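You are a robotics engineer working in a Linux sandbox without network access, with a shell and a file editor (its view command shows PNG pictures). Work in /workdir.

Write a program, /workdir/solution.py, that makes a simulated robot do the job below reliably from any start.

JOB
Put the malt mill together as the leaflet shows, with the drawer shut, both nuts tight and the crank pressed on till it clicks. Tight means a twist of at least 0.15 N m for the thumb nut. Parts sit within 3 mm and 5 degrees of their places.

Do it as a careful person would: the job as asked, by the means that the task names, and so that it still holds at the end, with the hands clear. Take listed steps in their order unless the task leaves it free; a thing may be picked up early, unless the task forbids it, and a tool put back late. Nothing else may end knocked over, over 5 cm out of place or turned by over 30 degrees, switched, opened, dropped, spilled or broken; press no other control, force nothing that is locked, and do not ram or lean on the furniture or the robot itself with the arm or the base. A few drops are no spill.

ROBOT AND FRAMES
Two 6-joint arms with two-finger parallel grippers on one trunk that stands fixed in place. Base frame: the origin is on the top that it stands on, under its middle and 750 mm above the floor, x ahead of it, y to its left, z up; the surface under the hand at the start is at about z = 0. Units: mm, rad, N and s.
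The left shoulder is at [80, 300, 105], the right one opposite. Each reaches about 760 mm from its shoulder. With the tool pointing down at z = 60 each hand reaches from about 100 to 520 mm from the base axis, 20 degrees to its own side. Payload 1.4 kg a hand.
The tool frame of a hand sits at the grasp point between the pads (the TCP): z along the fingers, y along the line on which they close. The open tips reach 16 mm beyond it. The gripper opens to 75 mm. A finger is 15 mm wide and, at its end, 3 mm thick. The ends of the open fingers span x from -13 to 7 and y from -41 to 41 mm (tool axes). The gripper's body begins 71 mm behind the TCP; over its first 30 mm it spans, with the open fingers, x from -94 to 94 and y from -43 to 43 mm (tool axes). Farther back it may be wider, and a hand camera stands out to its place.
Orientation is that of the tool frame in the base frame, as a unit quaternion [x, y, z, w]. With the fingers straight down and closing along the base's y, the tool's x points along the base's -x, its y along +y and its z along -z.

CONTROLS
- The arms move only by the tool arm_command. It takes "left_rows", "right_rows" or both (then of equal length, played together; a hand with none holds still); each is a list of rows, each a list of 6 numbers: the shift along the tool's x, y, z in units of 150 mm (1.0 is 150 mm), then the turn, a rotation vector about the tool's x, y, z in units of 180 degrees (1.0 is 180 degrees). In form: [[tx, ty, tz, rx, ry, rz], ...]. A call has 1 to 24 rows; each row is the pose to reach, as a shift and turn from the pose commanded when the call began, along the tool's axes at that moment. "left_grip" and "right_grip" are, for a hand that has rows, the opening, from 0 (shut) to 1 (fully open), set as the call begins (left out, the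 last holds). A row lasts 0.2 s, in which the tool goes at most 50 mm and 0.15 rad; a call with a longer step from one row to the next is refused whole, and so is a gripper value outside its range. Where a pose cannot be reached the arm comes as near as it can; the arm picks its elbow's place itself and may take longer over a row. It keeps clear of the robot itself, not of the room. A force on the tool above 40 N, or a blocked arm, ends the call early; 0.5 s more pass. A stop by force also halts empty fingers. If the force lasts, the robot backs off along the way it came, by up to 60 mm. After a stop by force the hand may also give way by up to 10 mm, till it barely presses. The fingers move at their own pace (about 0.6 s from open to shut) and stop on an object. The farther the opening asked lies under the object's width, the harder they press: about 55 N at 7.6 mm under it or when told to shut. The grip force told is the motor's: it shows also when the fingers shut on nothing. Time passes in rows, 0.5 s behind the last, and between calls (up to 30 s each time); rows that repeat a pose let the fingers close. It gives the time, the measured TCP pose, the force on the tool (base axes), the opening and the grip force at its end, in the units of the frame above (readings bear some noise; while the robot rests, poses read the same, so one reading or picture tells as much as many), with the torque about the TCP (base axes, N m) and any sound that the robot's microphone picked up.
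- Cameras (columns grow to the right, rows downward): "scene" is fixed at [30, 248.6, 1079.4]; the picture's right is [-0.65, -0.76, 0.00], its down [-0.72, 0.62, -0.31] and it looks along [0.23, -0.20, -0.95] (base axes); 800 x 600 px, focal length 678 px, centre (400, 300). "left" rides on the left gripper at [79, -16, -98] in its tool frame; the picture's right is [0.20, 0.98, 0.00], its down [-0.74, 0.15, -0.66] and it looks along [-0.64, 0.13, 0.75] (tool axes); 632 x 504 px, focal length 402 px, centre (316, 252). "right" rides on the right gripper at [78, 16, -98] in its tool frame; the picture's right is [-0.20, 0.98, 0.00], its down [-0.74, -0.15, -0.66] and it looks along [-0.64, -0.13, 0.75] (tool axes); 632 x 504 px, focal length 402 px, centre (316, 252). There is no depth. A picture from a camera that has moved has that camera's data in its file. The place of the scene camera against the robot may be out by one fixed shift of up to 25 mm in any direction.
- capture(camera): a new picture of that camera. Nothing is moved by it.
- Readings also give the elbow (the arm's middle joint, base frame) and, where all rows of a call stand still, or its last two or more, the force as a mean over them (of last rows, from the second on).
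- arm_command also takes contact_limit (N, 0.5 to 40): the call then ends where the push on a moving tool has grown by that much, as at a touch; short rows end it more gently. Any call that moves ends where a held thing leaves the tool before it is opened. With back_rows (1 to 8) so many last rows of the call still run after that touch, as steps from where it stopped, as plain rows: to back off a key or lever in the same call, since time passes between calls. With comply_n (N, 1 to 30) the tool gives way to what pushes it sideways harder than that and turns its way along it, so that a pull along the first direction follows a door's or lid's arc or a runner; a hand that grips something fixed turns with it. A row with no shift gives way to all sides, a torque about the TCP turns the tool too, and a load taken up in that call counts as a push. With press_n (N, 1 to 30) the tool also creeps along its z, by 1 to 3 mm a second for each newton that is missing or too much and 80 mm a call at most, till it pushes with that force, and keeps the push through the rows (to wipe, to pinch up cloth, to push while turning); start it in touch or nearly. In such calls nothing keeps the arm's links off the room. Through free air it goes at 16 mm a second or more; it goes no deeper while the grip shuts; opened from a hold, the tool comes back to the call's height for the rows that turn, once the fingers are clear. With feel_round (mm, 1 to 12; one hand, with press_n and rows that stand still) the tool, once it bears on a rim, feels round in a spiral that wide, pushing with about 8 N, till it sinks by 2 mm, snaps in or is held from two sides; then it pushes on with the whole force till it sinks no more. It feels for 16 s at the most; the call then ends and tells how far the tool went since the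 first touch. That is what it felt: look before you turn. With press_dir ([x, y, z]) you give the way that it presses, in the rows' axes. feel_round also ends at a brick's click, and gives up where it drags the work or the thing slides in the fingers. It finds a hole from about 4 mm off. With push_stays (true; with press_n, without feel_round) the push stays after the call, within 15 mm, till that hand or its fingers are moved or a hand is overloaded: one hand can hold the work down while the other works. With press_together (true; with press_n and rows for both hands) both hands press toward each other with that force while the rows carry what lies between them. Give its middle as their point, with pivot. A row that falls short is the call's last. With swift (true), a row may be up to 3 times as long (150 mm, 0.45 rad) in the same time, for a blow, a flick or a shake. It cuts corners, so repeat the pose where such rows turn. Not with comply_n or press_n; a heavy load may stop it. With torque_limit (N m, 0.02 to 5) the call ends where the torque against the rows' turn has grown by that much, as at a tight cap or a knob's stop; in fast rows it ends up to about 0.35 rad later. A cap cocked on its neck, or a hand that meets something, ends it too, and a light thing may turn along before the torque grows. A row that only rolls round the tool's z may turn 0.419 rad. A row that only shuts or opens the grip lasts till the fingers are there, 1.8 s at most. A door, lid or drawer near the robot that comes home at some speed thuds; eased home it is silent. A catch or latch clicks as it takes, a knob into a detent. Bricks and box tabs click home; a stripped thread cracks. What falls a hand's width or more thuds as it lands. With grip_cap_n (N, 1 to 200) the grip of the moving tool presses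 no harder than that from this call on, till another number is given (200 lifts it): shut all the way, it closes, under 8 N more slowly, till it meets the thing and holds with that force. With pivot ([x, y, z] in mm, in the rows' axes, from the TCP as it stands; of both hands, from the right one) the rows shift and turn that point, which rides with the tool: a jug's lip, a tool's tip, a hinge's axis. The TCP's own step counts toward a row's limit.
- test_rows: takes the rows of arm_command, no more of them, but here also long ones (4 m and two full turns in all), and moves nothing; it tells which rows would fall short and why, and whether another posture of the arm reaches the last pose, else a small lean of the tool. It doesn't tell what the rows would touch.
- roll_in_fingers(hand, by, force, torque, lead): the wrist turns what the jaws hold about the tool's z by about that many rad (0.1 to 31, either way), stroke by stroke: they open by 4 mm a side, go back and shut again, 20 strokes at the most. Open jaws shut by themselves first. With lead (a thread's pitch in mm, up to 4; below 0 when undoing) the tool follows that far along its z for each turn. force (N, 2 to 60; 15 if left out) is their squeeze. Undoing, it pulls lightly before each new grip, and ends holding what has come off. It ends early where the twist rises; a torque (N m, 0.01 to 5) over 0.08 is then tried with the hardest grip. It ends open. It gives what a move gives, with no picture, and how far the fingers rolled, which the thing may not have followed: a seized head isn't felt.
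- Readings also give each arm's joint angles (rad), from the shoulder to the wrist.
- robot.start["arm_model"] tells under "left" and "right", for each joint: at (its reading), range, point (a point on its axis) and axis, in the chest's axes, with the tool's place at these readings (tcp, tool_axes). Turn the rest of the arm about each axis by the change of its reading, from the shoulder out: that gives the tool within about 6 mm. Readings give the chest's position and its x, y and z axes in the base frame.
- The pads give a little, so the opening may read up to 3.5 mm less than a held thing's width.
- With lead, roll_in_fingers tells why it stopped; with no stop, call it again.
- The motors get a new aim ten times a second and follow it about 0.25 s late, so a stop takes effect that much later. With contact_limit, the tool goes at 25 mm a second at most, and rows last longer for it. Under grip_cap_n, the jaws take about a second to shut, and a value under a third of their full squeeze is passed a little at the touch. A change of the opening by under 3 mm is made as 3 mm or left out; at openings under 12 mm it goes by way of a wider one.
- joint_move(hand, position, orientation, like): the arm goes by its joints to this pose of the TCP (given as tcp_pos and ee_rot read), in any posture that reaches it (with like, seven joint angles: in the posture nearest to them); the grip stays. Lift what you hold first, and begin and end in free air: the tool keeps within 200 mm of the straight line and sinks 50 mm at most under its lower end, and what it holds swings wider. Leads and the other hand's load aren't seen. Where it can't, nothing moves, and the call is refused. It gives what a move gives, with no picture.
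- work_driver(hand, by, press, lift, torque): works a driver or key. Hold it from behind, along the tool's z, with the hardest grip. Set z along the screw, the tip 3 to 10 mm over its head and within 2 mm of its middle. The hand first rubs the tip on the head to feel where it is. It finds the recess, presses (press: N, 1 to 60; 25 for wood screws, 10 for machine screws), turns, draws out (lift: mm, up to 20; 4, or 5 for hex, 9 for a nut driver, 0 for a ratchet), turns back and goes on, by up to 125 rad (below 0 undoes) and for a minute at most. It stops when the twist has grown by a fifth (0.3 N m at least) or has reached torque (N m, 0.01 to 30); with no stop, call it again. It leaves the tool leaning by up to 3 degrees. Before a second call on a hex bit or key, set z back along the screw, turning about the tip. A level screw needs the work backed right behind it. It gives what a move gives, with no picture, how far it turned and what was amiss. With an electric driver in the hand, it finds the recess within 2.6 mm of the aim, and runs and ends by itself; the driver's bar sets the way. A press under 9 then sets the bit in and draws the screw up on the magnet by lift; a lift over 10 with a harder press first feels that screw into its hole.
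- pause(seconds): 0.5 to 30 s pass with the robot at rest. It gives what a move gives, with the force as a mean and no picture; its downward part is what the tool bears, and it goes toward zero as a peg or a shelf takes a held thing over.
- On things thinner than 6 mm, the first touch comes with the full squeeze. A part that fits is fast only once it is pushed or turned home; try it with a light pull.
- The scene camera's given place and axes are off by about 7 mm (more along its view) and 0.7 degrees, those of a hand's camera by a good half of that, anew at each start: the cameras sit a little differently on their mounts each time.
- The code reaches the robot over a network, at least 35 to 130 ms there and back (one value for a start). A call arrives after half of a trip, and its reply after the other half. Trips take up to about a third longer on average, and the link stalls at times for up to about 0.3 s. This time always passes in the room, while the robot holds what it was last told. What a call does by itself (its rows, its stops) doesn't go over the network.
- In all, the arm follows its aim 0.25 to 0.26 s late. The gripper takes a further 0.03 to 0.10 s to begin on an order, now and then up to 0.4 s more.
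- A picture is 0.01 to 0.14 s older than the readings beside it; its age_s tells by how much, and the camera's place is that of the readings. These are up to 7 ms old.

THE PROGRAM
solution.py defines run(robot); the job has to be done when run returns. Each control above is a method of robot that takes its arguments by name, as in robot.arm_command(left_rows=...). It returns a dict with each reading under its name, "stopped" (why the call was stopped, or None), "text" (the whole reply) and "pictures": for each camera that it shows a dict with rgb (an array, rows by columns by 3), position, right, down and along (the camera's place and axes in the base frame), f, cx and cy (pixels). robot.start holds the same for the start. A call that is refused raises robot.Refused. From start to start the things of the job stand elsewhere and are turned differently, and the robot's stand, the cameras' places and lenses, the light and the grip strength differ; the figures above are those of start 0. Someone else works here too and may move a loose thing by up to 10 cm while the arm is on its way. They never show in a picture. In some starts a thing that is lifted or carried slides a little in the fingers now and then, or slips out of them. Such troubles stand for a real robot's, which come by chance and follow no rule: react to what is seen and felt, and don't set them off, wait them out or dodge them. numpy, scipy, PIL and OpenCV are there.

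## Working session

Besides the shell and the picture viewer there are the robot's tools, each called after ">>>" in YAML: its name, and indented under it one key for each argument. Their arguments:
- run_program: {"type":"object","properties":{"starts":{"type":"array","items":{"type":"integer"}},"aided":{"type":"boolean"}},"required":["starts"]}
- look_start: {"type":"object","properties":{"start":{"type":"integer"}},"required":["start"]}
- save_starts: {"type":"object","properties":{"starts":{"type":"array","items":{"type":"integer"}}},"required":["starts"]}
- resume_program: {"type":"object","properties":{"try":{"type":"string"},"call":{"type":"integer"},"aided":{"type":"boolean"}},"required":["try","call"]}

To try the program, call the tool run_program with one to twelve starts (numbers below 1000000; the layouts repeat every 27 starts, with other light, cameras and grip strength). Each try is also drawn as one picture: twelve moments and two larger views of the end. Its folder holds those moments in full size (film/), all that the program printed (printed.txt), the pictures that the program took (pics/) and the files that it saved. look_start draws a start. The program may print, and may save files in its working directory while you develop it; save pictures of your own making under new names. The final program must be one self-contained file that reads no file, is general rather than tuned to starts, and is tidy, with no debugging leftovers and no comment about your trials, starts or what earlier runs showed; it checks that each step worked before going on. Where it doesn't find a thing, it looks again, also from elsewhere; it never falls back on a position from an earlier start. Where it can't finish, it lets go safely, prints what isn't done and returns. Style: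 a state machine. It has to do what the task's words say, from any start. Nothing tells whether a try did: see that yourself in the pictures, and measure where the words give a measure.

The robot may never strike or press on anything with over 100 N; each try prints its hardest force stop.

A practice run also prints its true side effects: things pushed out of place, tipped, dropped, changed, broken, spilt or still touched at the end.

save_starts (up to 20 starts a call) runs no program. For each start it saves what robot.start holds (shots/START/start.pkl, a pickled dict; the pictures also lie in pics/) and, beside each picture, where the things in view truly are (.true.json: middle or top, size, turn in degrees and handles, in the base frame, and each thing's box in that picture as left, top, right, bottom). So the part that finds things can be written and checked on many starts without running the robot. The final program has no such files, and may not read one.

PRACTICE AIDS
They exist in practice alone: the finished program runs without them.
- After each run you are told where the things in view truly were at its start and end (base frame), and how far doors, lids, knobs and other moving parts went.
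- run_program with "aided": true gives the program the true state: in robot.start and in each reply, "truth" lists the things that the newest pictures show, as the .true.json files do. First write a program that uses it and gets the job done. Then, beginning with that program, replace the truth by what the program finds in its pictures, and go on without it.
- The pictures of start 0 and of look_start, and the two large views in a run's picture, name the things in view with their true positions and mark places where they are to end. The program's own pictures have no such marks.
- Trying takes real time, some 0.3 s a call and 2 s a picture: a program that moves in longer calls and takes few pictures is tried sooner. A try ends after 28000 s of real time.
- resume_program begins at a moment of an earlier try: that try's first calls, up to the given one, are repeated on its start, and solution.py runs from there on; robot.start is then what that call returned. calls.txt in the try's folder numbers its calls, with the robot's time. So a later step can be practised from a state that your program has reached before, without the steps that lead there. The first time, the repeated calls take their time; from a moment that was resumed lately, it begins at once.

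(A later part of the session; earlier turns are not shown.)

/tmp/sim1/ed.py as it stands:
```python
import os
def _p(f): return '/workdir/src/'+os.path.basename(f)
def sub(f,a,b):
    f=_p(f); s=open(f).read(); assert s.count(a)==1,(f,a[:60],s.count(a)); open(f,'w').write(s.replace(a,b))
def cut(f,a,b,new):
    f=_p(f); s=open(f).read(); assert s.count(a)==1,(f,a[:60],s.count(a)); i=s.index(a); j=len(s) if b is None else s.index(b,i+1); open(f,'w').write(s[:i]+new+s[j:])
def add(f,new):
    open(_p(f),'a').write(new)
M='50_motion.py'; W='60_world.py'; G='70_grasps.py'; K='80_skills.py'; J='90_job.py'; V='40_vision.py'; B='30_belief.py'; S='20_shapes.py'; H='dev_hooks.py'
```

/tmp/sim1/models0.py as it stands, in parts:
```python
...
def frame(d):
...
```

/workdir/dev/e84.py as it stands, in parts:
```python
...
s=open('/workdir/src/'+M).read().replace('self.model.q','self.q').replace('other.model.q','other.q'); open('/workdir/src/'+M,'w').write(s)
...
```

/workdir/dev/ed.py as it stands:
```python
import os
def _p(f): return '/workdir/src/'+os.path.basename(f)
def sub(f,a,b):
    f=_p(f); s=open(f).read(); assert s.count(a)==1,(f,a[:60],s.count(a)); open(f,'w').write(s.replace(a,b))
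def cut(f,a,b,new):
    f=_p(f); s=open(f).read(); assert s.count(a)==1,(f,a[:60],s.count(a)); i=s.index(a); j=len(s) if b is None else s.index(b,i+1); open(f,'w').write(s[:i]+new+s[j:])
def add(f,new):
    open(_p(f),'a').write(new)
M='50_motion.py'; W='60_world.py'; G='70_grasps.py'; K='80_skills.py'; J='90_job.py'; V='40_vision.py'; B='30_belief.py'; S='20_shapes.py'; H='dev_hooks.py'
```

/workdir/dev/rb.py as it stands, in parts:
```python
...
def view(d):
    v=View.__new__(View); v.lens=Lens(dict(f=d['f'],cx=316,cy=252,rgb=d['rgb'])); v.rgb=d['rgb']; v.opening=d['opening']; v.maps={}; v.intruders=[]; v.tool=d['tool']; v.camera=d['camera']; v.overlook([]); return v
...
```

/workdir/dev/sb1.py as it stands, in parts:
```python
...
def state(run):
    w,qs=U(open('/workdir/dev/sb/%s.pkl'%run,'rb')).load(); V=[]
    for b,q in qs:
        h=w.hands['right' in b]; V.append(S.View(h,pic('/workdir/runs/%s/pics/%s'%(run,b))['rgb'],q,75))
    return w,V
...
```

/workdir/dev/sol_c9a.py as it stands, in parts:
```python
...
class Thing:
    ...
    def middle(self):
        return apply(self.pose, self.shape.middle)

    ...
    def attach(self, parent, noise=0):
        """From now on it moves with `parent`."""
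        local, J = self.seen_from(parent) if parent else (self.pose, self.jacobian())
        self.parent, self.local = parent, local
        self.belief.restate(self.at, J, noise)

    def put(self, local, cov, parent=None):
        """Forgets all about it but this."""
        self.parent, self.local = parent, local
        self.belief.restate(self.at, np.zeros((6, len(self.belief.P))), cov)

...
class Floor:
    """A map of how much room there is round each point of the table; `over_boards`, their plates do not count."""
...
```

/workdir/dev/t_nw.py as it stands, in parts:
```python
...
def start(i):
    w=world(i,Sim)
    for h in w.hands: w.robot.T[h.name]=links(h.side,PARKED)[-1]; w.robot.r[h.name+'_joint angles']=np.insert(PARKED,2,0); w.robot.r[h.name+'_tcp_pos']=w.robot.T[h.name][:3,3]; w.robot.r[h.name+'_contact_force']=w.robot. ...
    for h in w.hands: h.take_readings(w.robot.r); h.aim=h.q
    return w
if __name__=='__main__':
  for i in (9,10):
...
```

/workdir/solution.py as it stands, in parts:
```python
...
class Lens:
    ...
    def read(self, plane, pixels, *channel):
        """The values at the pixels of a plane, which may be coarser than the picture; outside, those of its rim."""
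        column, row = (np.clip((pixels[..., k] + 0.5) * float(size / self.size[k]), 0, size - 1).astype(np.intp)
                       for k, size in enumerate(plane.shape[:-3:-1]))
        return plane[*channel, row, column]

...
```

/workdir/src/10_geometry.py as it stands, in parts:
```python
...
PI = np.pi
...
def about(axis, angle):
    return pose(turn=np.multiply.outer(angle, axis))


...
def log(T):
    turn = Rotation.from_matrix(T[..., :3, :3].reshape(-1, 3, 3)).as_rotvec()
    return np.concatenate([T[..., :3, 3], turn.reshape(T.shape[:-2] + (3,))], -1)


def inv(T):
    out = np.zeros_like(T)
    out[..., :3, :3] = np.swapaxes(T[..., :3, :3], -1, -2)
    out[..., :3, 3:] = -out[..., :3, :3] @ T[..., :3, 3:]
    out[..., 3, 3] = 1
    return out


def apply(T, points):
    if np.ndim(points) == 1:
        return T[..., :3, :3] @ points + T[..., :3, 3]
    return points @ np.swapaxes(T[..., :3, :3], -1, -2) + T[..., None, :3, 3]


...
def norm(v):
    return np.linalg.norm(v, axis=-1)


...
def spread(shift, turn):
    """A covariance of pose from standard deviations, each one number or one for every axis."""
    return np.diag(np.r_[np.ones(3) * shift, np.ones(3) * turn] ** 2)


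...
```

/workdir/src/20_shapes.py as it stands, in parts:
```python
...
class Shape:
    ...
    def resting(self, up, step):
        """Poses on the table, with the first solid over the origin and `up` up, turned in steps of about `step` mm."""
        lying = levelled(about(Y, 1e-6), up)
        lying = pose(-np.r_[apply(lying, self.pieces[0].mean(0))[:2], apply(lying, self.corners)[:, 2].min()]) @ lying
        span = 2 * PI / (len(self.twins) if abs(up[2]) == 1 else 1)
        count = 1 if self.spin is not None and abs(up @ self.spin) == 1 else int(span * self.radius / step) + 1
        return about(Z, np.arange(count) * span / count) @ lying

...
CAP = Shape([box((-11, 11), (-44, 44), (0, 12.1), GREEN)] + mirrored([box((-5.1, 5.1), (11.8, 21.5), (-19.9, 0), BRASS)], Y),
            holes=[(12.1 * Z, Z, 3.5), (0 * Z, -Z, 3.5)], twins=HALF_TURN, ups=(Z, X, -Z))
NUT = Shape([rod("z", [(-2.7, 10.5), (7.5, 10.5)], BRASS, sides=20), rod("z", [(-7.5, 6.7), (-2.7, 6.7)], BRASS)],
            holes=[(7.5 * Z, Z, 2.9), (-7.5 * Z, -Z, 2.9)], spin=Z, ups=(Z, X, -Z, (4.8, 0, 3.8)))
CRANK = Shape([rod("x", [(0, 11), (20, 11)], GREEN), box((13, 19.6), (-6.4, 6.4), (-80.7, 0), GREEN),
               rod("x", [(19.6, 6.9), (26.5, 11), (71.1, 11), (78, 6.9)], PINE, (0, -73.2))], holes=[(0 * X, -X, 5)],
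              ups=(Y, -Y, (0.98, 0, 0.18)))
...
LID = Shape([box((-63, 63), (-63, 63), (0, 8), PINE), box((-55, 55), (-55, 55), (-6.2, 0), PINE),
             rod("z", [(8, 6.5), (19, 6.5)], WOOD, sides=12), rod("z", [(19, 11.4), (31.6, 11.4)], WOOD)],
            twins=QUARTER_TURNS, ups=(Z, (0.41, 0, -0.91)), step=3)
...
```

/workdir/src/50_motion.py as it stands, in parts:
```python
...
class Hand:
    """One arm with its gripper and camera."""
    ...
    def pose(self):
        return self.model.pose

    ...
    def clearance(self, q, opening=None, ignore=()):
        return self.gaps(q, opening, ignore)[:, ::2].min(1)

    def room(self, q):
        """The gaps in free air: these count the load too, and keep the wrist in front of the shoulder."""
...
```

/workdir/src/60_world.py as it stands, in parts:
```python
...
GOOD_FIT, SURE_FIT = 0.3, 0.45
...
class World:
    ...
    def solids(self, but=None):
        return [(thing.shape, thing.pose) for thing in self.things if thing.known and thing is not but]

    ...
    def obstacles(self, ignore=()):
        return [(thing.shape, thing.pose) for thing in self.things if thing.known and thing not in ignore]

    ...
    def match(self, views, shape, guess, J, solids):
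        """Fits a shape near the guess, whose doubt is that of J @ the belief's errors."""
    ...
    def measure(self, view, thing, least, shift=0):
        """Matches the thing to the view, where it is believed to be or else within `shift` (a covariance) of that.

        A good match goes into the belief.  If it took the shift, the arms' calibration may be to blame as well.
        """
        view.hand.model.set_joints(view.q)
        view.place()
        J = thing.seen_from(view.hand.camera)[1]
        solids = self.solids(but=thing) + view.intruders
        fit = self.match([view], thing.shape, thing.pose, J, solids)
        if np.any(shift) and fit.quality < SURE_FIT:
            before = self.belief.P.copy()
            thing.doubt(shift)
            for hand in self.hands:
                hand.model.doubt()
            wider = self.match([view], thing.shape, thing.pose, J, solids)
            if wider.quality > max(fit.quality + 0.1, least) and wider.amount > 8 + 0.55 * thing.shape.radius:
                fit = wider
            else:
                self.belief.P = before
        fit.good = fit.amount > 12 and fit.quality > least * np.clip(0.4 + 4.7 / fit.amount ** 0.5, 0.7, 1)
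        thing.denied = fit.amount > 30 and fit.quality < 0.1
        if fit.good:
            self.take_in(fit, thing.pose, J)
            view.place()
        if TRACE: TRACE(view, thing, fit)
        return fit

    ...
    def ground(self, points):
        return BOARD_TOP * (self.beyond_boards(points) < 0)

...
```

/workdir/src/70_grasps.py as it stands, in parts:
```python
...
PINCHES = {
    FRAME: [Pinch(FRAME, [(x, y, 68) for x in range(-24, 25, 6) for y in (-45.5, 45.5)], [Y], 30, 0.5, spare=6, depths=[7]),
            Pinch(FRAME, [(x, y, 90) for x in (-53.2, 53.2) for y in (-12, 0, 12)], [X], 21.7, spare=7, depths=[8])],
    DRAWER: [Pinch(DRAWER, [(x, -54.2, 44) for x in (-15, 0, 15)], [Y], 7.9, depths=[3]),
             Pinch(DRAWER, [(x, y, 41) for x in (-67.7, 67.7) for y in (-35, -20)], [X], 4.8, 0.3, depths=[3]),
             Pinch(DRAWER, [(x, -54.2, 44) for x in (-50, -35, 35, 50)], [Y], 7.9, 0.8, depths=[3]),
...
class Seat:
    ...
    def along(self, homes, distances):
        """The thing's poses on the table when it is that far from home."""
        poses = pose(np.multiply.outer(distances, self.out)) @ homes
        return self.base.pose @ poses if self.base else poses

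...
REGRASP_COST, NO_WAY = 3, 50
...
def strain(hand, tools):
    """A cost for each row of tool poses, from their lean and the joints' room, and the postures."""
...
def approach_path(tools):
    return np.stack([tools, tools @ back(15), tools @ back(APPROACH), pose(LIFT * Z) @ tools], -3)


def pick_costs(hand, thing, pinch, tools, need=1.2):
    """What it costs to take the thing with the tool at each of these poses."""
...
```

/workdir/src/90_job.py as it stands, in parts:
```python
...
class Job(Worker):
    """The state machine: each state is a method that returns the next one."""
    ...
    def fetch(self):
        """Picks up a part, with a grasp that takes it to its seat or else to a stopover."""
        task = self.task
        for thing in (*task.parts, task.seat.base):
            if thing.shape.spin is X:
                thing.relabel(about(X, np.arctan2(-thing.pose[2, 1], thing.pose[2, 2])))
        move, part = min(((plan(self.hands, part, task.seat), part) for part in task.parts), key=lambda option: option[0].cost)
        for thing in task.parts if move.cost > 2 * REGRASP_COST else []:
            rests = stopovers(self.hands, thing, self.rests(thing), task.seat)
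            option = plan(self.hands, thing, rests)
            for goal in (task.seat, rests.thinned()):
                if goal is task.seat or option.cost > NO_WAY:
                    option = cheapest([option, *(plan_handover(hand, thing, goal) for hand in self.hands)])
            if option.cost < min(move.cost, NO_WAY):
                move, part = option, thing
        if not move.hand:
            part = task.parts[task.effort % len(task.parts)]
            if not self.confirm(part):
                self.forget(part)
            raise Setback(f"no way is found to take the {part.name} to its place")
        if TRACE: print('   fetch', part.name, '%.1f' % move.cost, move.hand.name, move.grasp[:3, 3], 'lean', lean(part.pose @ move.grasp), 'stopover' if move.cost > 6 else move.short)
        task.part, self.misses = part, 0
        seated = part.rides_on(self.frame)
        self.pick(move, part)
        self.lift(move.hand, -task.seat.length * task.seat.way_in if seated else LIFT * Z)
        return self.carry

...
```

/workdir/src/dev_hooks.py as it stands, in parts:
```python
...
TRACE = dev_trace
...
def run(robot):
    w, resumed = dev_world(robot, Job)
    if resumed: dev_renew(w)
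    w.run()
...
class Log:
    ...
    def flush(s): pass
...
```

```bash
cd /workdir/dev; cat > psim.py <<'EOF'
import sys
args=sys.argv[1:]; sys.argv=['x','[]','-q']
from t_nw import *
import sim, pickle
Hand.any_way=sim._any; Hand.route=sim._route
class PSim(Sim):
    def relocate(s,t):
        if not t.known: t.put(t.last_pose,spread(.3,.003))
    def shake(s,t):
        sh=t.shape; fl=Floor(s.obstacles([t]),over_boards=True); mid=t.middle
        for _ in range(3000):
            r=s.rng; up=sh.ups[0]
            if sh in (CAP,NUT,CRANK,LID) and r.uniform()<.55: up=sh.ups[r.integers(len(sh.ups))]
            a=r.uniform(0,2*PI); d=100*r.uniform()**.5
            p=np.array([mid[0]+d*np.cos(a),mid[1]+d*np.sin(a),0.])
            T=about(Z,r.uniform(0,2*PI))@sh.resting(up,np.inf)[0]; T=pose(p-apply(T,sh.middle)*(1,1,0))@T
            c=apply(T,sh.skin); g=s.ground(c)
            if g.min()==g.max() and fl.room(c).min()>4 and np.abs(c[:,1]).max()<590 and c[:,0].min()>100 and c[:,0].max()<560:
                t.put(pose(g[0]*Z)@T,spread(.3,.003)); return
    def fetch(s):
        k=s.task
        if k is not s.__dict__.get('shaken'):
            s.shaken=k; s.t0=time.time(); s.picks=0; s.fails=[]
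            for t in k.parts[:1]: s.shake(t)
            s.before=[t.pose for t in k.parts]
        s.picks+=1
        if s.picks>5:
            for t in k.parts: print('FAIL',s.tag,t.name,t.middle.round(),t.pose[2,:3].round(2),'yaw %.0f'%np.degrees(np.arctan2(t.pose[1,1],t.pose[0,1])),'frame',s.frame.pose[:2,3].round(),np.degrees(log(s.frame.pose)[5]).round())
            pickle.dump((s.tag,s.tasks.index(k),{t.name:t.pose for t in s.things if t.known},s.before),open('/workdir/dev/pf/%s_%d.pkl'%(s.tag,s.tasks.index(k)),'wb'))
            k.part=k.parts[0]; k.part.put(inv(s.frame.pose)@k.seat.along(k.seat.poses[np.argmin(k.seat.costs)],0),0,s.frame); k.fed=k.fast=k.done=True; s.fitted.append(k.part); k.effort=0
            return s.choose
        return Job.fetch(s)
    def check(s):
        print('ok',s.tag,s.task.label,s.__dict__.get('picks'),'%.0fs'%(time.time()-s.__dict__.get('t0',0)),flush=True); return Job.check(s)
import t_nw; t_nw.Sim=PSim
if __name__=='__main__':
  for i in eval(args[0]):
    w=start(i%27); w.rng=np.random.default_rng(i); w.tag=i; w.run(); sys.stdout.flush()
EOF
mkdir -p pf; export OMP_NUM_THREADS=1 OPENBLAS_NUM_THREADS=1
(timeout 2400 python3 -u psim.py "range(0,27,2)" > ps0.txt 2>&1 &) ; (timeout 2400 python3 -u psim.py "range(1,27,2)" > ps1.txt 2>&1 &) ; sleep 420; cat ps0.txt ps1.txt | cut -c1-170
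```

```text
ok 0 the drawer 1 6s
ok 0 the drawer 1 9s
ok 0 the drive roller 1 4s
ok 0 the short roller 1 13s
ok 0 a bearing cap 1 3s
ok 0 a bearing cap 1 2s
ok 0 a thumb nut 1 10s
ok 0 a thumb nut 4 92s
   crank roll 90.0
ok 0 the crank 1 2s
ok 0 the hopper 1 3s
ok 0 the lid 1 4s
ok 0 the drawer 1 4s
The mill is put together.
ok 2 the drawer 2 13s
ok 2 the drawer 2 15s
ok 2 the drive roller 1 3s
ok 2 the short roller 1 11s
ok 2 a bearing cap 1 3s
ok 2 a bearing cap 1 2s
ok 2 a thumb nut 1 8s
ok 2 a thumb nut 2 31s
   crank roll 45.0
ok 2 the crank 1 9s
ok 2 the hopper 1 2s
ok 2 the lid 1 18s
ok 2 the drawer 1 18s
The mill is put together.
ok 4 the drawer 1 3s
ok 4 the drawer 1 6s
ok 4 the drive roller 1 2s
ok 4 the short roller 1 11s
ok 4 a bearing cap 1 2s
ok 4 a bearing cap 1 23s
ok 4 a thumb nut 1 8s
ok 4 a thumb nut 1 6s
   crank roll -67.5
ok 4 the crank 1 3s
ok 4 the hopper 1 2s
ok 4 the lid 1 2s
ok 4 the drawer 1 2s
The mill is put together.
ok 6 the drawer 2 18s
ok 6 the drawer 2 21s
ok 6 the drive roller 1 3s
ok 6 the short roller 1 6s
ok 6 a bearing cap 1 3s
ok 6 a bearing cap 1 3s
ok 6 a thumb nut 1 8s
ok 6 a thumb nut 1 7s
   crank roll 112.5
ok 6 the crank 1 3s
ok 6 the hopper 1 2s
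ok 6 the lid 1 2s
ok 6 the drawer 1 2s
The mill is put together.
ok 8 the drawer 2 14s
ok 8 the drawer 2 16s
ok 8 the drive roller 1 3s
ok 8 the short roller 1 4s
ok 8 a bearing cap 1 3s
ok 1 the drawer 1 4s
ok 1 the drawer 1 6s
ok 1 the drive roller 1 4s
ok 1 the short roller 1 12s
ok 1 a bearing cap 1 4s
ok 1 a bearing cap 1 2s
ok 1 a thumb nut 1 10s
ok 1 a thumb nut 3 61s
   crank roll -45.0
ok 1 the crank 1 3s
ok 1 the hopper 1 3s
ok 1 the lid 1 3s
ok 1 the drawer 1 3s
The mill is put together.
ok 3 the drawer 1 3s
ok 3 the drawer 1 5s
ok 3 the drive roller 1 2s
ok 3 the short roller 1 11s
ok 3 a bearing cap 1 2s
ok 3 a bearing cap 1 25s
ok 3 a thumb nut 1 8s
ok 3 a thumb nut 3 69s
   crank roll 112.5
ok 3 the crank 1 2s
ok 3 the hopper 1 2s
ok 3 the lid 1 3s
ok 3 the drawer 1 3s
The mill is put together.
ok 5 the drawer 1 3s
ok 5 the drawer 1 5s
ok 5 the drive roller 1 2s
ok 5 the short roller 1 6s
ok 5 a bearing cap 1 2s
ok 5 a bearing cap 1 2s
ok 5 a thumb nut 1 7s
ok 5 a thumb nut 1 6s
   crank roll 90.0
ok 5 the crank 1 2s
ok 5 the hopper 1 3s
ok 5 the lid 1 3s
ok 5 the drawer 1 3s
The mill is put together.
ok 7 the drawer 1 3s
ok 7 the drawer 1 6s
ok 7 the drive roller 1 2s
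ok 7 the short roller 1 11s
ok 7 a bearing cap 1 3s
a bearing cap: no way is found to take the cap 2 to its place
a bearing cap: no way is found to take the cap 2 to its place
a bearing cap: no way is found to take the cap 2 to its place
a bearing cap: no way is found to take the cap 2 to its place
```

```bash
cd /workdir; cat > build.sh <<'EOF'
#!/bin/bash
# build.sh [dev files..]: joins src/NN_*.py (+ dev files) into solution.py; without arguments the tracing is left out
cd /workdir
if [ $# -gt 0 ]; then cat src/[0-9]*.py src/dev_hooks.py > solution.py; for f in "$@"; do cat src/dev_$f.py >> solution.py; done
else cat src/[0-9]*.py | grep -v -E '^\s*if TRACE|^TRACE = None|^\s*fit.slack, fit.off = ' > solution.py; fi
python3 -m py_compile solution.py
EOF
python3 -c "import pyflakes" ; python3 -c "import pylint"; cat src/10_geometry.py src/30_belief.py
```

```text
"""Put the malt mill together as its leaflet shows.

The hand cameras find the parts by matching solid models to their pictures.  One Kalman filter
holds the poses of all things together with the errors of the arms and cameras, so every picture
also calibrates the robot.  A state machine (at the end of the file) takes the leaflet's steps in
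their order and checks each one before it goes on.  Units: mm, rad, N.
"""
import collections
import contextlib
import functools
import itertools

import cv2
import numpy as np
from scipy.sparse import coo_matrix
from scipy.sparse.csgraph import dijkstra
from scipy.spatial import ConvexHull, cKDTree
from scipy.spatial.transform import Rotation

PI = np.pi
DEG = PI / 180
X, Y, Z = np.eye(3)
RANDOM = np.random.default_rng(0)


class Setback(Exception):
    """A step did not work out; it may be tried again."""


class Slip(Setback):
    """What was held has left the fingers."""


class NoWay(Setback):
    """No way was found for a move, so it was not begun."""


# ------------------------------------------------------------------------------------- geometry
# Poses are 4 x 4 matrices, small changes of pose are (shift, rotation vector) in the pose's own
# axes.  Most functions also take stacks of them.

def pose(shift=(0, 0, 0), turn=(0, 0, 0)):
    shift, turn = np.broadcast_arrays(np.asarray(shift, float), np.asarray(turn, float))
    T = np.zeros(shift.shape[:-1] + (4, 4))
    T[..., :3, :3] = Rotation.from_rotvec(turn.reshape(-1, 3).copy()).as_matrix().reshape(T[..., :3, :3].shape)
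    T[..., :3, 3], T[..., 3, 3] = shift, 1
    return T


def about(axis, angle):
    return pose(turn=np.multiply.outer(angle, axis))


def back(distance):
    """A step backward along a tool's fingers."""
    return pose(np.multiply.outer(distance, -Z))


def from_axes(x, y, z, origin=(0, 0, 0)):
    columns = np.stack(np.broadcast_arrays(x, y, z, origin), -1).astype(float)
    return np.concatenate([columns, np.broadcast_to([0, 0, 0, 1], columns.shape[:-2] + (1, 4))], -2)


def exp(change):
    return pose(change[..., :3], change[..., 3:])


def log(T):
    turn = Rotation.from_matrix(T[..., :3, :3].reshape(-1, 3, 3)).as_rotvec()
    return np.concatenate([T[..., :3, 3], turn.reshape(T.shape[:-2] + (3,))], -1)


def inv(T):
    out = np.zeros_like(T)
    out[..., :3, :3] = np.swapaxes(T[..., :3, :3], -1, -2)
    out[..., :3, 3:] = -out[..., :3, :3] @ T[..., :3, 3:]
    out[..., 3, 3] = 1
    return out


def apply(T, points):
    if np.ndim(points) == 1:
        return T[..., :3, :3] @ points + T[..., :3, 3]
    return points @ np.swapaxes(T[..., :3, :3], -1, -2) + T[..., None, :3, 3]


def adjoint(T):
    """Carries a small change of pose from T's axes into those that T is given in."""
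    R = T[:3, :3]
    return np.block([[R, np.cross(T[:3, 3], R.T).T], [np.zeros((3, 3)), R]])


def norm(v):
    return np.linalg.norm(v, axis=-1)


def unit(v):
    return v / np.maximum(norm(v), 1e-9)[..., None]


def gap(A, B):
    """The distance and the angle between two poses."""
    change = log(inv(A) @ B)
    return norm(change[..., :3]), norm(change[..., 3:])


def between(A, B, shares):
    return A @ exp(np.multiply.outer(shares, log(inv(A) @ B)))


def levelled(T, axis=Z):
    """T, tipped the shortest way till its own `axis` points up."""
    up = T[:3, :3] @ axis
    tip = unit(np.cross(up, Z)) * np.arccos(np.clip(up[2], -1, 1))
    return pose(T[:3, 3], tip) @ pose(-T[:3, 3]) @ T


def spread(shift, turn):
    """A covariance of pose from standard deviations, each one number or one for every axis."""
    return np.diag(np.r_[np.ones(3) * shift, np.ones(3) * turn] ** 2)


# ----------------------------------------------------------------------------------- kinematics

SIDES = {"left": 1, "right": -1}
JOINT_LOW = np.array([-2.583, -1.536, 0.035, -1.536, 0.035, -2.059])
JOINT_HIGH = np.array([3.019, 2.059, 3.054, 1.536, 3.107, 2.059])
JOINT_ZERO = np.array([0, 0, 0, 0, PI / 2, 0])
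LINK_ENDS = np.array([(60, 300, 105), (20, 0, 0), (0, 0, 264), (-60, 0, 245), (0, 0, 74), (0, 0, 0)])
LINK_WEIGHTS = [(1, (0, 0, 132), 13.7), (2, (-50, 0, 125), 9.8), (3, (-10, 0, 50), 4.4),
                (4, (0, 0, 10), 3.9), (5, (10, 0, 70), 6.9)]
JOINT_STIFFNESS = np.array([320, 380, 340, 20, 13, 10])
WRIST_TO_TOOL = pose((44, 0, 166.3))


def joint_axes(side):
    return np.array([-side * Z, Y, Y, Y, -side * X, -side * Z])


def links(side, q):
    """The poses of an ideal arm's six links and, last, of its tool."""
    steps = pose(LINK_ENDS * (1, side, 1), (q - JOINT_ZERO)[..., None] * joint_axes(side))
    chain = list(itertools.accumulate(np.moveaxis(steps, -3, 0), np.matmul))
    return chain + [chain[-1] @ WRIST_TO_TOOL]


def joints_for(side, T):
    """The joint angles that put an ideal arm's tool at T; nan where it is too far."""
    wrist = (T @ inv(WRIST_TO_TOOL))[..., :3, 3] - LINK_ENDS[0] * (1, side, 1)
    yaw = np.arctan2(wrist[..., 1], wrist[..., 0])
    M = about(Z, -yaw) @ T
    pitch = (np.arctan2(M[..., 0, 2], M[..., 2, 2]) + 1) % (2 * PI) - 1
    out = norm(wrist[..., :2]) - LINK_ENDS[1, 0] - LINK_ENDS[4, 2] * np.sin(pitch)
    up = wrist[..., 2] - LINK_ENDS[4, 2] * np.cos(pitch)
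    upper, fore = norm(LINK_ENDS[2]), norm(LINK_ENDS[3])
    with np.errstate(invalid="ignore"):
        bend = np.arccos((out ** 2 + up ** 2 - upper ** 2 - fore ** 2) / (2 * upper * fore))
    shoulder = np.arctan2(out, up) - np.arctan2(fore * np.sin(bend), upper + fore * np.cos(bend))
    elbow = bend + np.arctan2(-LINK_ENDS[3, 0], LINK_ENDS[3, 2])
    return np.stack([-side * yaw, shoulder, elbow, pitch - shoulder - elbow,
                     PI / 2 + side * np.arcsin(np.clip(M[..., 1, 2], -1, 1)),
                     -side * np.arctan2(M[..., 1, 0], M[..., 1, 1])], -1)


def joint_room(q):
    """How far the tightest joint is from its end."""
    return np.nan_to_num(np.minimum(q - JOINT_LOW, JOINT_HIGH - q).min(-1), nan=-1)


def sprung(side, q, force, torque):
    """How far the soft joints must be aimed beyond q for the TCP to push with this force and torque (N m)."""
    chain = links(side, q)
    return np.stack([T[..., :3, :3] @ axis * (np.cross((chain[-1] - T)[..., :3, 3], force) / 1000 + torque)
                     for T, axis in zip(chain, joint_axes(side))], -2).sum(-1) / JOINT_STIFFNESS


def gravity_torques(side, q, burden):
    """What the arm's own weight, and `burden` N at the TCP, put on each joint, in N m."""
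    chain, torques = links(side, q), np.zeros(np.shape(q))
    weight, moment = burden, burden * chain[-1][..., :3, 3]
    for k, middle, newtons in reversed(LINK_WEIGHTS):
        weight, moment = weight + newtons, moment + newtons * apply(chain[k], np.array(middle))
        lever, axis = moment - weight * chain[k][..., :3, 3], chain[k][..., :3, :3] @ joint_axes(side)[k]
        torques[..., k] = (axis[..., 1] * lever[..., 0] - axis[..., 0] * lever[..., 1]) / 1000
    return torques


# --------------------------------------------------------------------------------------- belief

class Belief:
    """A Kalman filter over the errors of all that is estimated; each item owns a slice of it."""

    def __init__(self):
        self.items, self.P = [], np.zeros((0, 0))

    def add(self, item, cov):
        item.belief, item.at = self, slice(len(self.P), len(self.P) + len(cov))
        self.items.append(item)
        self.P = np.pad(self.P, (0, len(cov)))
        self.P[item.at, item.at] = cov

    def cov(self, J):
        return J @ self.P @ J.T

    def learn(self, J, information, pull):
        """Takes in a measurement of J @ error, given as information matrix and vector."""
        PJ = self.P @ J.T
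        gain = PJ @ np.linalg.inv(np.eye(len(J)) + information @ J @ PJ)
        self.P -= gain @ information @ PJ.T
        self.P = (self.P + self.P.T) / 2
        change = gain @ pull
        for item in self.items:
            item.correct(change[item.at])

    def restate(self, at, J, noise=0):
        """The error in slice `at` becomes J @ error, plus fresh noise."""
        self.P[at] = J @ self.P
        self.P[:, at] = self.P @ J.T
        self.P[at, at] += noise


class Thing:
    """A rigid thing with a pose on its parent: an arm's tool, another thing, or None for the table."""

    def __init__(self, belief, name, shape, parent=None, local=None, cov=np.zeros((6, 6))):
        self.name, self.shape, self.parent, self.local = name, shape, parent, local
        self.last_pose = None
        self.denied = False       # the last picture spoke against its pose
        self.confirmed = False    # it was missed from near by, but then made out from afar
        belief.add(self, cov)

    @property
    def known(self):
        return self.local is not None and (not isinstance(self.parent, Thing) or self.parent.known)

    @property
    def pose(self):
        return self.parent.pose @ self.local if self.parent else self.local

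    @property
    def middle(self):
        return apply(self.pose, self.shape.middle)

    def rides_on(self, other):
        return self is other or self.parent is other or isinstance(self.parent, Thing) and self.parent.rides_on(other)

    def correct(self, change):
        if self.local is not None:
            self.local = self.local @ exp(change)

    def jacobian(self):
        J = np.eye(len(self.belief.P))[self.at]
        return J + adjoint(inv(self.local)) @ self.parent.jacobian() if self.parent else J

    def seen_from(self, other):
        """This thing's pose in the other's axes, and how that depends on the filter's errors."""
        T = inv(other.pose) @ self.pose
        return T, self.jacobian() - adjoint(inv(T)) @ other.jacobian()

    def attach(self, parent, noise=0):
        """From now on it moves with `parent`."""
        local, J = self.seen_from(parent) if parent else (self.pose, self.jacobian())
        self.parent, self.local = parent, local
        self.belief.restate(self.at, J, noise)

    def put(self, local, cov, parent=None):
        """Forgets all about it but this."""
        self.parent, self.local = parent, local
        self.belief.restate(self.at, np.zeros((6, len(self.belief.P))), cov)

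    def lose(self):
        if self.known:
            self.last_pose = self.pose
        self.put(None, 0)

    @contextlib.contextmanager
    def supposed(self, local):
        """For planning: lets it be somewhere else for a while."""
        actual, self.local = self.local, local
        try:
            yield
        finally:
            self.local = actual

    def relabel(self, turn):
        """Gives the thing, which has not moved, axes that are turned by `turn`."""
        self.local = self.local @ turn
        self.belief.restate(self.at, adjoint(inv(turn)) @ np.eye(len(self.belief.P))[self.at])

    def doubt(self, cov):
        self.belief.P[self.at, self.at] += cov


class ArmModel:
    """Where an arm's tool truly is, given its joint readings.

    Its errors: joint offsets (6), give of joints 2 to 5 under weight (4), the foot's shift and tilt
    (5), a small rest (6) that holds only near the present posture, and the gears' play (6), which
    changes with every move.
    """
    GIVE = np.array([0.08, 0.2, 0.3, 0.9]) * DEG
    DOUBT = np.r_[np.array([1, 1, 1.5, 3, 3, 3]) * DEG, np.array([0.06, 0.12, 0.3, 0.5]) * DEG, 10, 10, 5, 0.7 * DEG, 0.7 * DEG]
    REST = np.array([0.7, 0.7, 0.7, 0.2 * DEG, 0.2 * DEG, 0.2 * DEG, *np.array([0.11, 0.03, 0.03, 0.06, 0.12, 0.12]) * DEG])

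    def __init__(self, belief, side, q):
        self.side, self.q, self.burden = side, q, 0
        self.errors = np.r_[np.zeros(6), self.GIVE, np.zeros(17)]
        belief.add(self, np.diag(np.r_[self.DOUBT, self.REST] ** 2))

    def correct(self, change):
        self.errors = self.errors + change

    def doubt(self):
        foot = slice(self.at.start + 10, self.at.start + 13)
        self.belief.P[foot, foot] += np.diag([2.0, 2.0, 1.5]) ** 2

    def set_joints(self, q):
        keep = np.exp(-norm(q - self.q) / np.repeat([0.8, 0.02], 6))
        rest = slice(self.at.stop - 12, self.at.stop)
        self.belief.restate(rest, keep[:, None] * np.eye(len(self.belief.P))[rest], np.diag(self.REST ** 2 * (1 - keep ** 2)))
        self.errors[15:] *= keep
        self.q = q

    def _foot(self):
        pivot = LINK_ENDS[0] * (1, self.side, 1)
        return pose(pivot + self.errors[10:13], np.r_[self.errors[13:15], 0]) @ pose(-pivot)

    def _bend(self, q):
        return self.errors[:6] + self.errors[21:] + np.r_[0, self.errors[6:10], 0] * gravity_torques(self.side, q, self.burden)

    def links(self, q):
        foot = self._foot()
        chain = [foot @ T for T in links(self.side, q + self._bend(q))]
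        return chain[:-1] + [chain[-1] @ exp(self.errors[15:21])]

    def tool(self, q):
        return self.links(q)[-1]

    @property
    def pose(self):
        return self.tool(self.q)

    def solve(self, T):
        """The joint readings at which the tool is truly at T."""
        q = joints_for(self.side, inv(self._foot()) @ T @ exp(-self.errors[15:21]))
        return q - self._bend(np.nan_to_num(q) - self.errors[:6])

    def jacobian(self):
        chain = self.links(self.q)
        in_tool = [adjoint(inv(chain[-1]) @ T) for T in chain[:6] + [pose(chain[0][:3, 3])]]
        joints = np.array([A[:, 3:] @ axis for A, axis in zip(in_tool, joint_axes(self.side))]).T
        J = np.zeros((6, len(self.belief.P)))
        J[:, self.at] = np.hstack([joints, (joints * gravity_torques(self.side, self.q, self.burden))[:, 1:5], in_tool[6][:, :5], np.eye(6), joints])
        return JTraceback (most recent call last):
  File "<string>", line 1, in <module>
    import pyflakes
ModuleNotFoundError: No module named 'pyflakes'
Traceback (most recent call last):
  File "<string>", line 1, in <module>
    import pylint
ModuleNotFoundError: No module named 'pylint'
```

```bash
cd /workdir/dev; cat > unused.py <<'EOF'
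import ast,sys,collections
src=open('/workdir/solution.py').read(); t=ast.parse(src)
loads=collections.Counter(n.id for n in ast.walk(t) if isinstance(n,ast.Name) and isinstance(n.ctx,ast.Load))
attrs=collections.Counter(n.attr for n in ast.walk(t) if isinstance(n,ast.Attribute) and isinstance(n.ctx,ast.Load))
for n in ast.walk(t):
    if isinstance(n,(ast.FunctionDef,ast.ClassDef)) and not loads[n.name] and not attrs[n.name] and not n.name.startswith('__'): print('unused def',n.name)
    if isinstance(n,ast.Attribute) and isinstance(n.ctx,ast.Store) and not attrs[n.attr]: print('unused attr',n.attr,n.lineno)
    if isinstance(n,ast.Name) and isinstance(n.ctx,ast.Store) and not loads[n.id] and not attrs[n.id] and n.id!='_': print('unused name',n.id,n.lineno)
    if isinstance(n,ast.FunctionDef):
        l={m.id for m in ast.walk(n) if isinstance(m,ast.Name) and isinstance(m.ctx,ast.Load)}
        for m in ast.walk(n):
            if isinstance(m,ast.Name) and isinstance(m.ctx,ast.Store) and m.id not in l and m.id!='_': print('unused local',n.name,m.id)
        for a in n.args.args:
            if a.arg not in l and a.arg!='self': print('unused arg',n.name,a.arg)
    if isinstance(n,(ast.Import,ast.ImportFrom)):
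        for a in n.names:
            if not loads[(a.asname or a.name)]: print('unused import',a.name)
print(len(src.splitlines()),'lines; longest',max(map(len,src.splitlines())),'over 150:',sum(len(l)>150 for l in src.splitlines()),'over 140:',sum(len(l)>140 for l in src.splitlines()))
EOF
sleep 540; grep -h -E "FAIL|Traceback" ps0.txt ps1.txt | cut -c1-170; grep -c "^ok" ps0.txt ps1.txt; grep -h -v -E "^ok|FAIL|crank roll|The mill" ps0.txt ps1.txt | sort | uniq -c | cut -c1-150
```

```text
FAIL 16 nut 1 [ 192. -191.   10.] [0.8 0.  0.6] yaw 111 frame [240. -25.] -22.0
FAIL 16 nut 1 [ 192. -191.   10.] [0.8 0.  0.6] yaw 111 frame [240. -25.] -22.0
FAIL 16 nut 1 [ 192. -191.   10.] [0.8 0.  0.6] yaw 111 frame [240. -25.] -22.0
FAIL 16 nut 1 [ 192. -191.   10.] [0.8 0.  0.6] yaw 111 frame [240. -25.] -22.0
FAIL 16 nut 1 [ 192. -191.   10.] [0.8 0.  0.6] yaw 111 frame [240. -25.] -22.0
FAIL 7 cap 2 [ 394. -175.   16.] [-0.  0. -1.] yaw 167 frame [280. -68.] -34.0
ps0.txt:117
ps1.txt:113
      1 Not done: a thumb nut, a thumb nut, the crank, the hopper, the lid.
      5 a bearing cap: no way is found to take the cap 2 to its place
      5 a thumb nut: 'NoneType' object is not subscriptable
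      5 a thumb nut: matmul: Input operand 0 does not have enough dimensions (has 0, gufunc core with signature (n?,k),(k,m?)->(n?,m?) requires 1)
      2 the short roller: no way is found to take the short roller to its place
```

```bash
cd /workdir/dev; grep -n -B6 -A8 "NoneType" ps0.txt | head -40 | cut -c1-150; grep -n -B3 -A3 "short roller: no" ps*.txt | cut -c1-150
cat > pcase.py <<'EOF'
import sys,pickle
from psim import *
def load(name,before=False):
    tag,k,poses,bef=pickle.load(open('/workdir/dev/pf/%s.pkl'%name,'rb'))
    w=start(tag%27); w.tag=tag; w.rng=np.random.default_rng(0)
    w.frame.put(poses['frame'],0)
    for t in w.things:
        if t.name in poses and t is not w.frame:
            t.put(poses[t.name],0)
            if t not in w.standing and norm(t.middle[:2]-w.frame.pose[:2,3])<(130 if t.middle[2]>60 else 30): t.attach(w.frame); w.fitted.append(t)
    for t in w.tasks[:k]: t.done=t.fed=t.fast=True; t.part=t.parts[0]
    w.task=w.tasks[k]; w.task.parts=[p for p in w.task.parts if p not in w.fitted]; w.shaken=w.stood_for=w.task; w.picks=0; w.t0=time.time()
    if before:
        for t,T in zip(w.task.parts,bef): t.put(T,0)
    return w
EOF
ls pf
```

```text
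119-a thumb nut: matmul: Input operand 0 does not have enough dimensions (has 0, gufunc core with signature (n?,k),(k,m?)->(n?,m?) requires 1)
120-a thumb nut: matmul: Input operand 0 does not have enough dimensions (has 0, gufunc core with signature (n?,k),(k,m?)->(n?,m?) requires 1)
121-a thumb nut: matmul: Input operand 0 does not have enough dimensions (has 0, gufunc core with signature (n?,k),(k,m?)->(n?,m?) requires 1)
122-a thumb nut: matmul: Input operand 0 does not have enough dimensions (has 0, gufunc core with signature (n?,k),(k,m?)->(n?,m?) requires 1)
123-a thumb nut: matmul: Input operand 0 does not have enough dimensions (has 0, gufunc core with signature (n?,k),(k,m?)->(n?,m?) requires 1)
124-FAIL 16 nut 1 [ 192. -191.   10.] [0.8 0.  0.6] yaw 111 frame [240. -25.] -22.0
125:a thumb nut: 'NoneType' object is not subscriptable
126-FAIL 16 nut 1 [ 192. -191.   10.] [0.8 0.  0.6] yaw 111 frame [240. -25.] -22.0
127:a thumb nut: 'NoneType' object is not subscriptable
128-FAIL 16 nut 1 [ 192. -191.   10.] [0.8 0.  0.6] yaw 111 frame [240. -25.] -22.0
129:a thumb nut: 'NoneType' object is not subscriptable
130-FAIL 16 nut 1 [ 192. -191.   10.] [0.8 0.  0.6] yaw 111 frame [240. -25.] -22.0
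131:a thumb nut: 'NoneType' object is not subscriptable
132-FAIL 16 nut 1 [ 192. -191.   10.] [0.8 0.  0.6] yaw 111 frame [240. -25.] -22.0
133:a thumb nut: 'NoneType' object is not subscriptable
134-Not done: a thumb nut, a thumb nut, the crank, the hopper, the lid.
135-ok 18 the drawer 1 3s
136-ok 18 the drawer 1 6s
137-ok 18 the drive roller 1 2s
138-ok 18 the short roller 1 3s
139-ok 18 a bearing cap 1 2s
140-ok 18 a bearing cap 1 2s
141-ok 18 a thumb nut 1 8s
ps0.txt-149-ok 20 the drawer 2 14s
ps0.txt-150-ok 20 the drawer 2 16s
ps0.txt-151-ok 20 the drive roller 1 2s
ps0.txt:152:the short roller: no way is found to take the short roller to its place
ps0.txt:153:the short roller: no way is found to take the short roller to its place
ps0.txt:154:the short roller: no way is found to take the short roller to its place
7_4.pkl
```

```bash
cd /workdir/dev; sleep 400; grep -h -E "FAIL|Traceback" ps0.txt ps1.txt | uniq | cut -c1-170; grep -c "^ok" ps0.txt ps1.txt; grep -h -v -E "^ok|FAIL|crank roll|The mill" ps0.txt ps1.txt | sort | uniq -c | cut -c1-150; pgrep -f psim; grep -h "^ok" ps?.txt | awk '$(NF-1)>=3'
```

```text
FAIL 16 nut 1 [ 192. -191.   10.] [0.8 0.  0.6] yaw 111 frame [240. -25.] -22.0
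FAIL 20 short roller [ 129. -222.   16.] [0. 0. 1.] yaw -4 frame [227.  -8.] -20.0
FAIL 7 cap 2 [ 394. -175.   16.] [-0.  0. -1.] yaw 167 frame [280. -68.] -34.0
ps0.txt:161
ps1.txt:155
      1 Not done: a thumb nut, a thumb nut, the crank, the hopper, the lid.
      5 a bearing cap: no way is found to take the cap 2 to its place
      5 a thumb nut: 'NoneType' object is not subscriptable
      5 a thumb nut: matmul: Input operand 0 does not have enough dimensions (has 0, gufunc core with signature (n?,k),(k,m?)->(n?,m?) requires 1)
      5 the short roller: no way is found to take the short roller to its place
ok 0 a thumb nut 4 92s
ok 8 a thumb nut 3 75s
ok 22 a thumb nut 4 99s
ok 1 a thumb nut 3 61s
ok 3 a thumb nut 3 69s
ok 9 a thumb nut 3 69s
ok 13 a thumb nut 3 64s
```

```bash
cd /workdir/dev; pgrep -fa psim; ls pf; grep -c "The mill" ps0.txt ps1.txt; cat > t_pf.py <<'EOF'
from pcase import *
for name in ('7_4','20_2'):
    w=load(name); th=w.task.parts[0]; print(name,th.name,th.middle.round())
    for t in w.things:
        if t.known and t not in w.fitted: print('  ',t.name,t.middle.round(),np.degrees(log(t.pose)[5]).round())
    for h in w.hands:
        for p in PINCHES[th.shape]:
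            tools=th.pose@p.tools
            c,q=S.strain(h,S.approach_path(tools)); r=np.isfinite(c); pc=S.pick_costs(h,th,p,tools)
            c0,q0=S.strain(h,tools[:,None])
            print(h.name,p.width,len(tools),'reach0',np.isfinite(c0).sum(),'reach',r.sum(),'free',np.isfinite(pc).sum(), 'best clear', h.clearance(q[r,:3].reshape(-1,6),p.wide,[th,h.other]).reshape(-1,3).min(1).max().round(1) if r.any() else '')
EOF
export OMP_NUM_THREADS=1 OPENBLAS_NUM_THREADS=1; timeout 300 python3 t_pf.py 2>&1 | cut -c1-160
```

```text
20_2.pkl
7_4.pkl
ps0.txt:13
ps1.txt:13
7_4 cap 2 [ 394. -175.   16.]
   frame [280. -68.  77.] -34.0
   leaflet [574. -37. 133.] -92.0
   lid [440. 363.  29.] -33.0
   hopper [357. 123.  80.] -1.0
   roller board [ 291. -326.   20.] -90.0
   hopper board [286. 223.   9.] -93.0
   crank [ 382. -395.   19.] -69.0
   cap 2 [ 394. -175.   16.] 0.0
   nut 1 [ 266. -275.   16.] 96.0
   nut 2 [ 164. -436.   16.] 93.0
left 22 576 reach0 54 reach 48 free 0 best clear -13.5
left 22 568 reach0 53 reach 47 free 0 best clear -21.1
left 12.1 148 reach0 39 reach 25 free 0 best clear -69.9
left 43 78 reach0 15 reach 12 free 0 best clear -6.8
right 22 576 reach0 87 reach 79 free 0 best clear -4.3
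right 22 568 reach0 86 reach 80 free 0 best clear -13.0
right 12.1 148 reach0 0 reach 0 free 0 best clear 
right 43 78 reach0 41 reach 37 free 7 best clear 15.4
20_2 short roller [ 129. -222.   16.]
   frame [227.  -8.  77.] -20.0
   leaflet [588.  45. 133.] -90.0
   lid [365. 400.  36.] 88.0
   hopper [382. 223.  80.] -86.0
   roller board [ 299. -277.   20.] -91.0
   hopper board [297. 292.   9.] -86.0
   short roller [ 129. -222.   16.] -94.0
   crank [ 389. -347.   19.] -70.0
   cap 1 [ 431. -167.   20.] -1.0
   cap 2 [ 389. -258.   28.] -91.0
   nut 1 [ 176. -141.   10.] 3.0
   nut 2 [ 304. -179.   16.] 53.0
left 31.8 950 reach0 101 reach 96 free 0 best clear -10.7
left 31.8 960 reach0 104 reach 92 free 0 best clear -12.0
left 31.8 950 reach0 97 reach 83 free 0 best clear -13.1
right 31.8 950 reach0 300 reach 241 free 0 best clear -10.1
right 31.8 960 reach0 312 reach 247 free 0 best clear -11.1
right 31.8 950 reach0 324 reach 250 free 0 best clear -12.2
```

```bash
cd /workdir/dev; cat > e119.py <<'EOF'
from ed import *
sub(J,"            if option.cost < min(move.cost, NO_WAY):\n","            if option.cost < move.cost:\n")
sub(W,"""        solids = self.solids(but=thing) + view.intruders
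        fit = self.match([view], thing.shape, thing.pose, J, solids)
""","""        solids, plenty = self.solids(but=thing) + view.intruders, 8 + 0.55 * thing.shape.radius
        fit = self.match([view], thing.shape, thing.pose, J, solids)
""")
sub(W,"wider.amount > 8 + 0.55 * thing.shape.radius:","wider.amount > plenty:")
sub(W,"fit.good = fit.amount > 12 and fit.quality","fit.good = fit.amount > (plenty if least >= SURE_FIT else 12) and fit.quality")
EOF
python3 e119.py; cd ..; ./build.sh 0; cd dev; export OMP_NUM_THREADS=1 OPENBLAS_NUM_THREADS=1
cat > t_pf2.py <<'EOF'
from pcase import *
S.TRACE=lambda *a:0
w=load('7_4'); w.state=w.fetch
for k in range(12):
    try: w.state=w.state()
    except Setback as e: print(e); w.state=w.choose
    if w.task.done: break
EOF
timeout 400 python3 t_pf2.py 2>&1 | cut -c1-160; grep -n "calibrate(" ../src/*.py | cut -c1-170
```

```text
   fetch cap 2 55.2 right [  4.6   0.  -22.1] lean 23 stopover
   regrasp inf stopover 53.5 passing inf [ 140.  -140.    12.1] [-0.  0. -1.]
   fetch cap 2 11.0 right [ 0. 30. -7.] lean 0 stopover
   regrasp inf stopover 53.8 passing 9.7 [ 140.  -140.    12.1] [-0.  0. -1.]
   regrasp inf stopover 4.9 passing 7.6 [140.   10.   19.9] [0. 0. 1.]
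   fetch cap 2 1.5 right [ 0.  15.4 18.6] lean 15 0.0
ok 7 a bearing cap 3 92s
   check 1 2 [-0. -0.  0.  0.  0.  0.]
../src/60_world.py:283:    def calibrate(self, views, things, rounds):
../src/60_world.py:374:            self.calibrate(fresh, self.standing + [self.drawer] * (self.drawer in self.fitted), [(0.2, 0.35)])
../src/80_skills.py:40:        self.calibrate(views, [self.frame], ((0.6, 0.45), (0.45, 0.4), (0.3, 0.4), (0.25, 0.35)))
../src/80_skills.py:48:        self.calibrate(views, large + self.boards, ((0.3, 0.35), (0.15, 0.3)))
```

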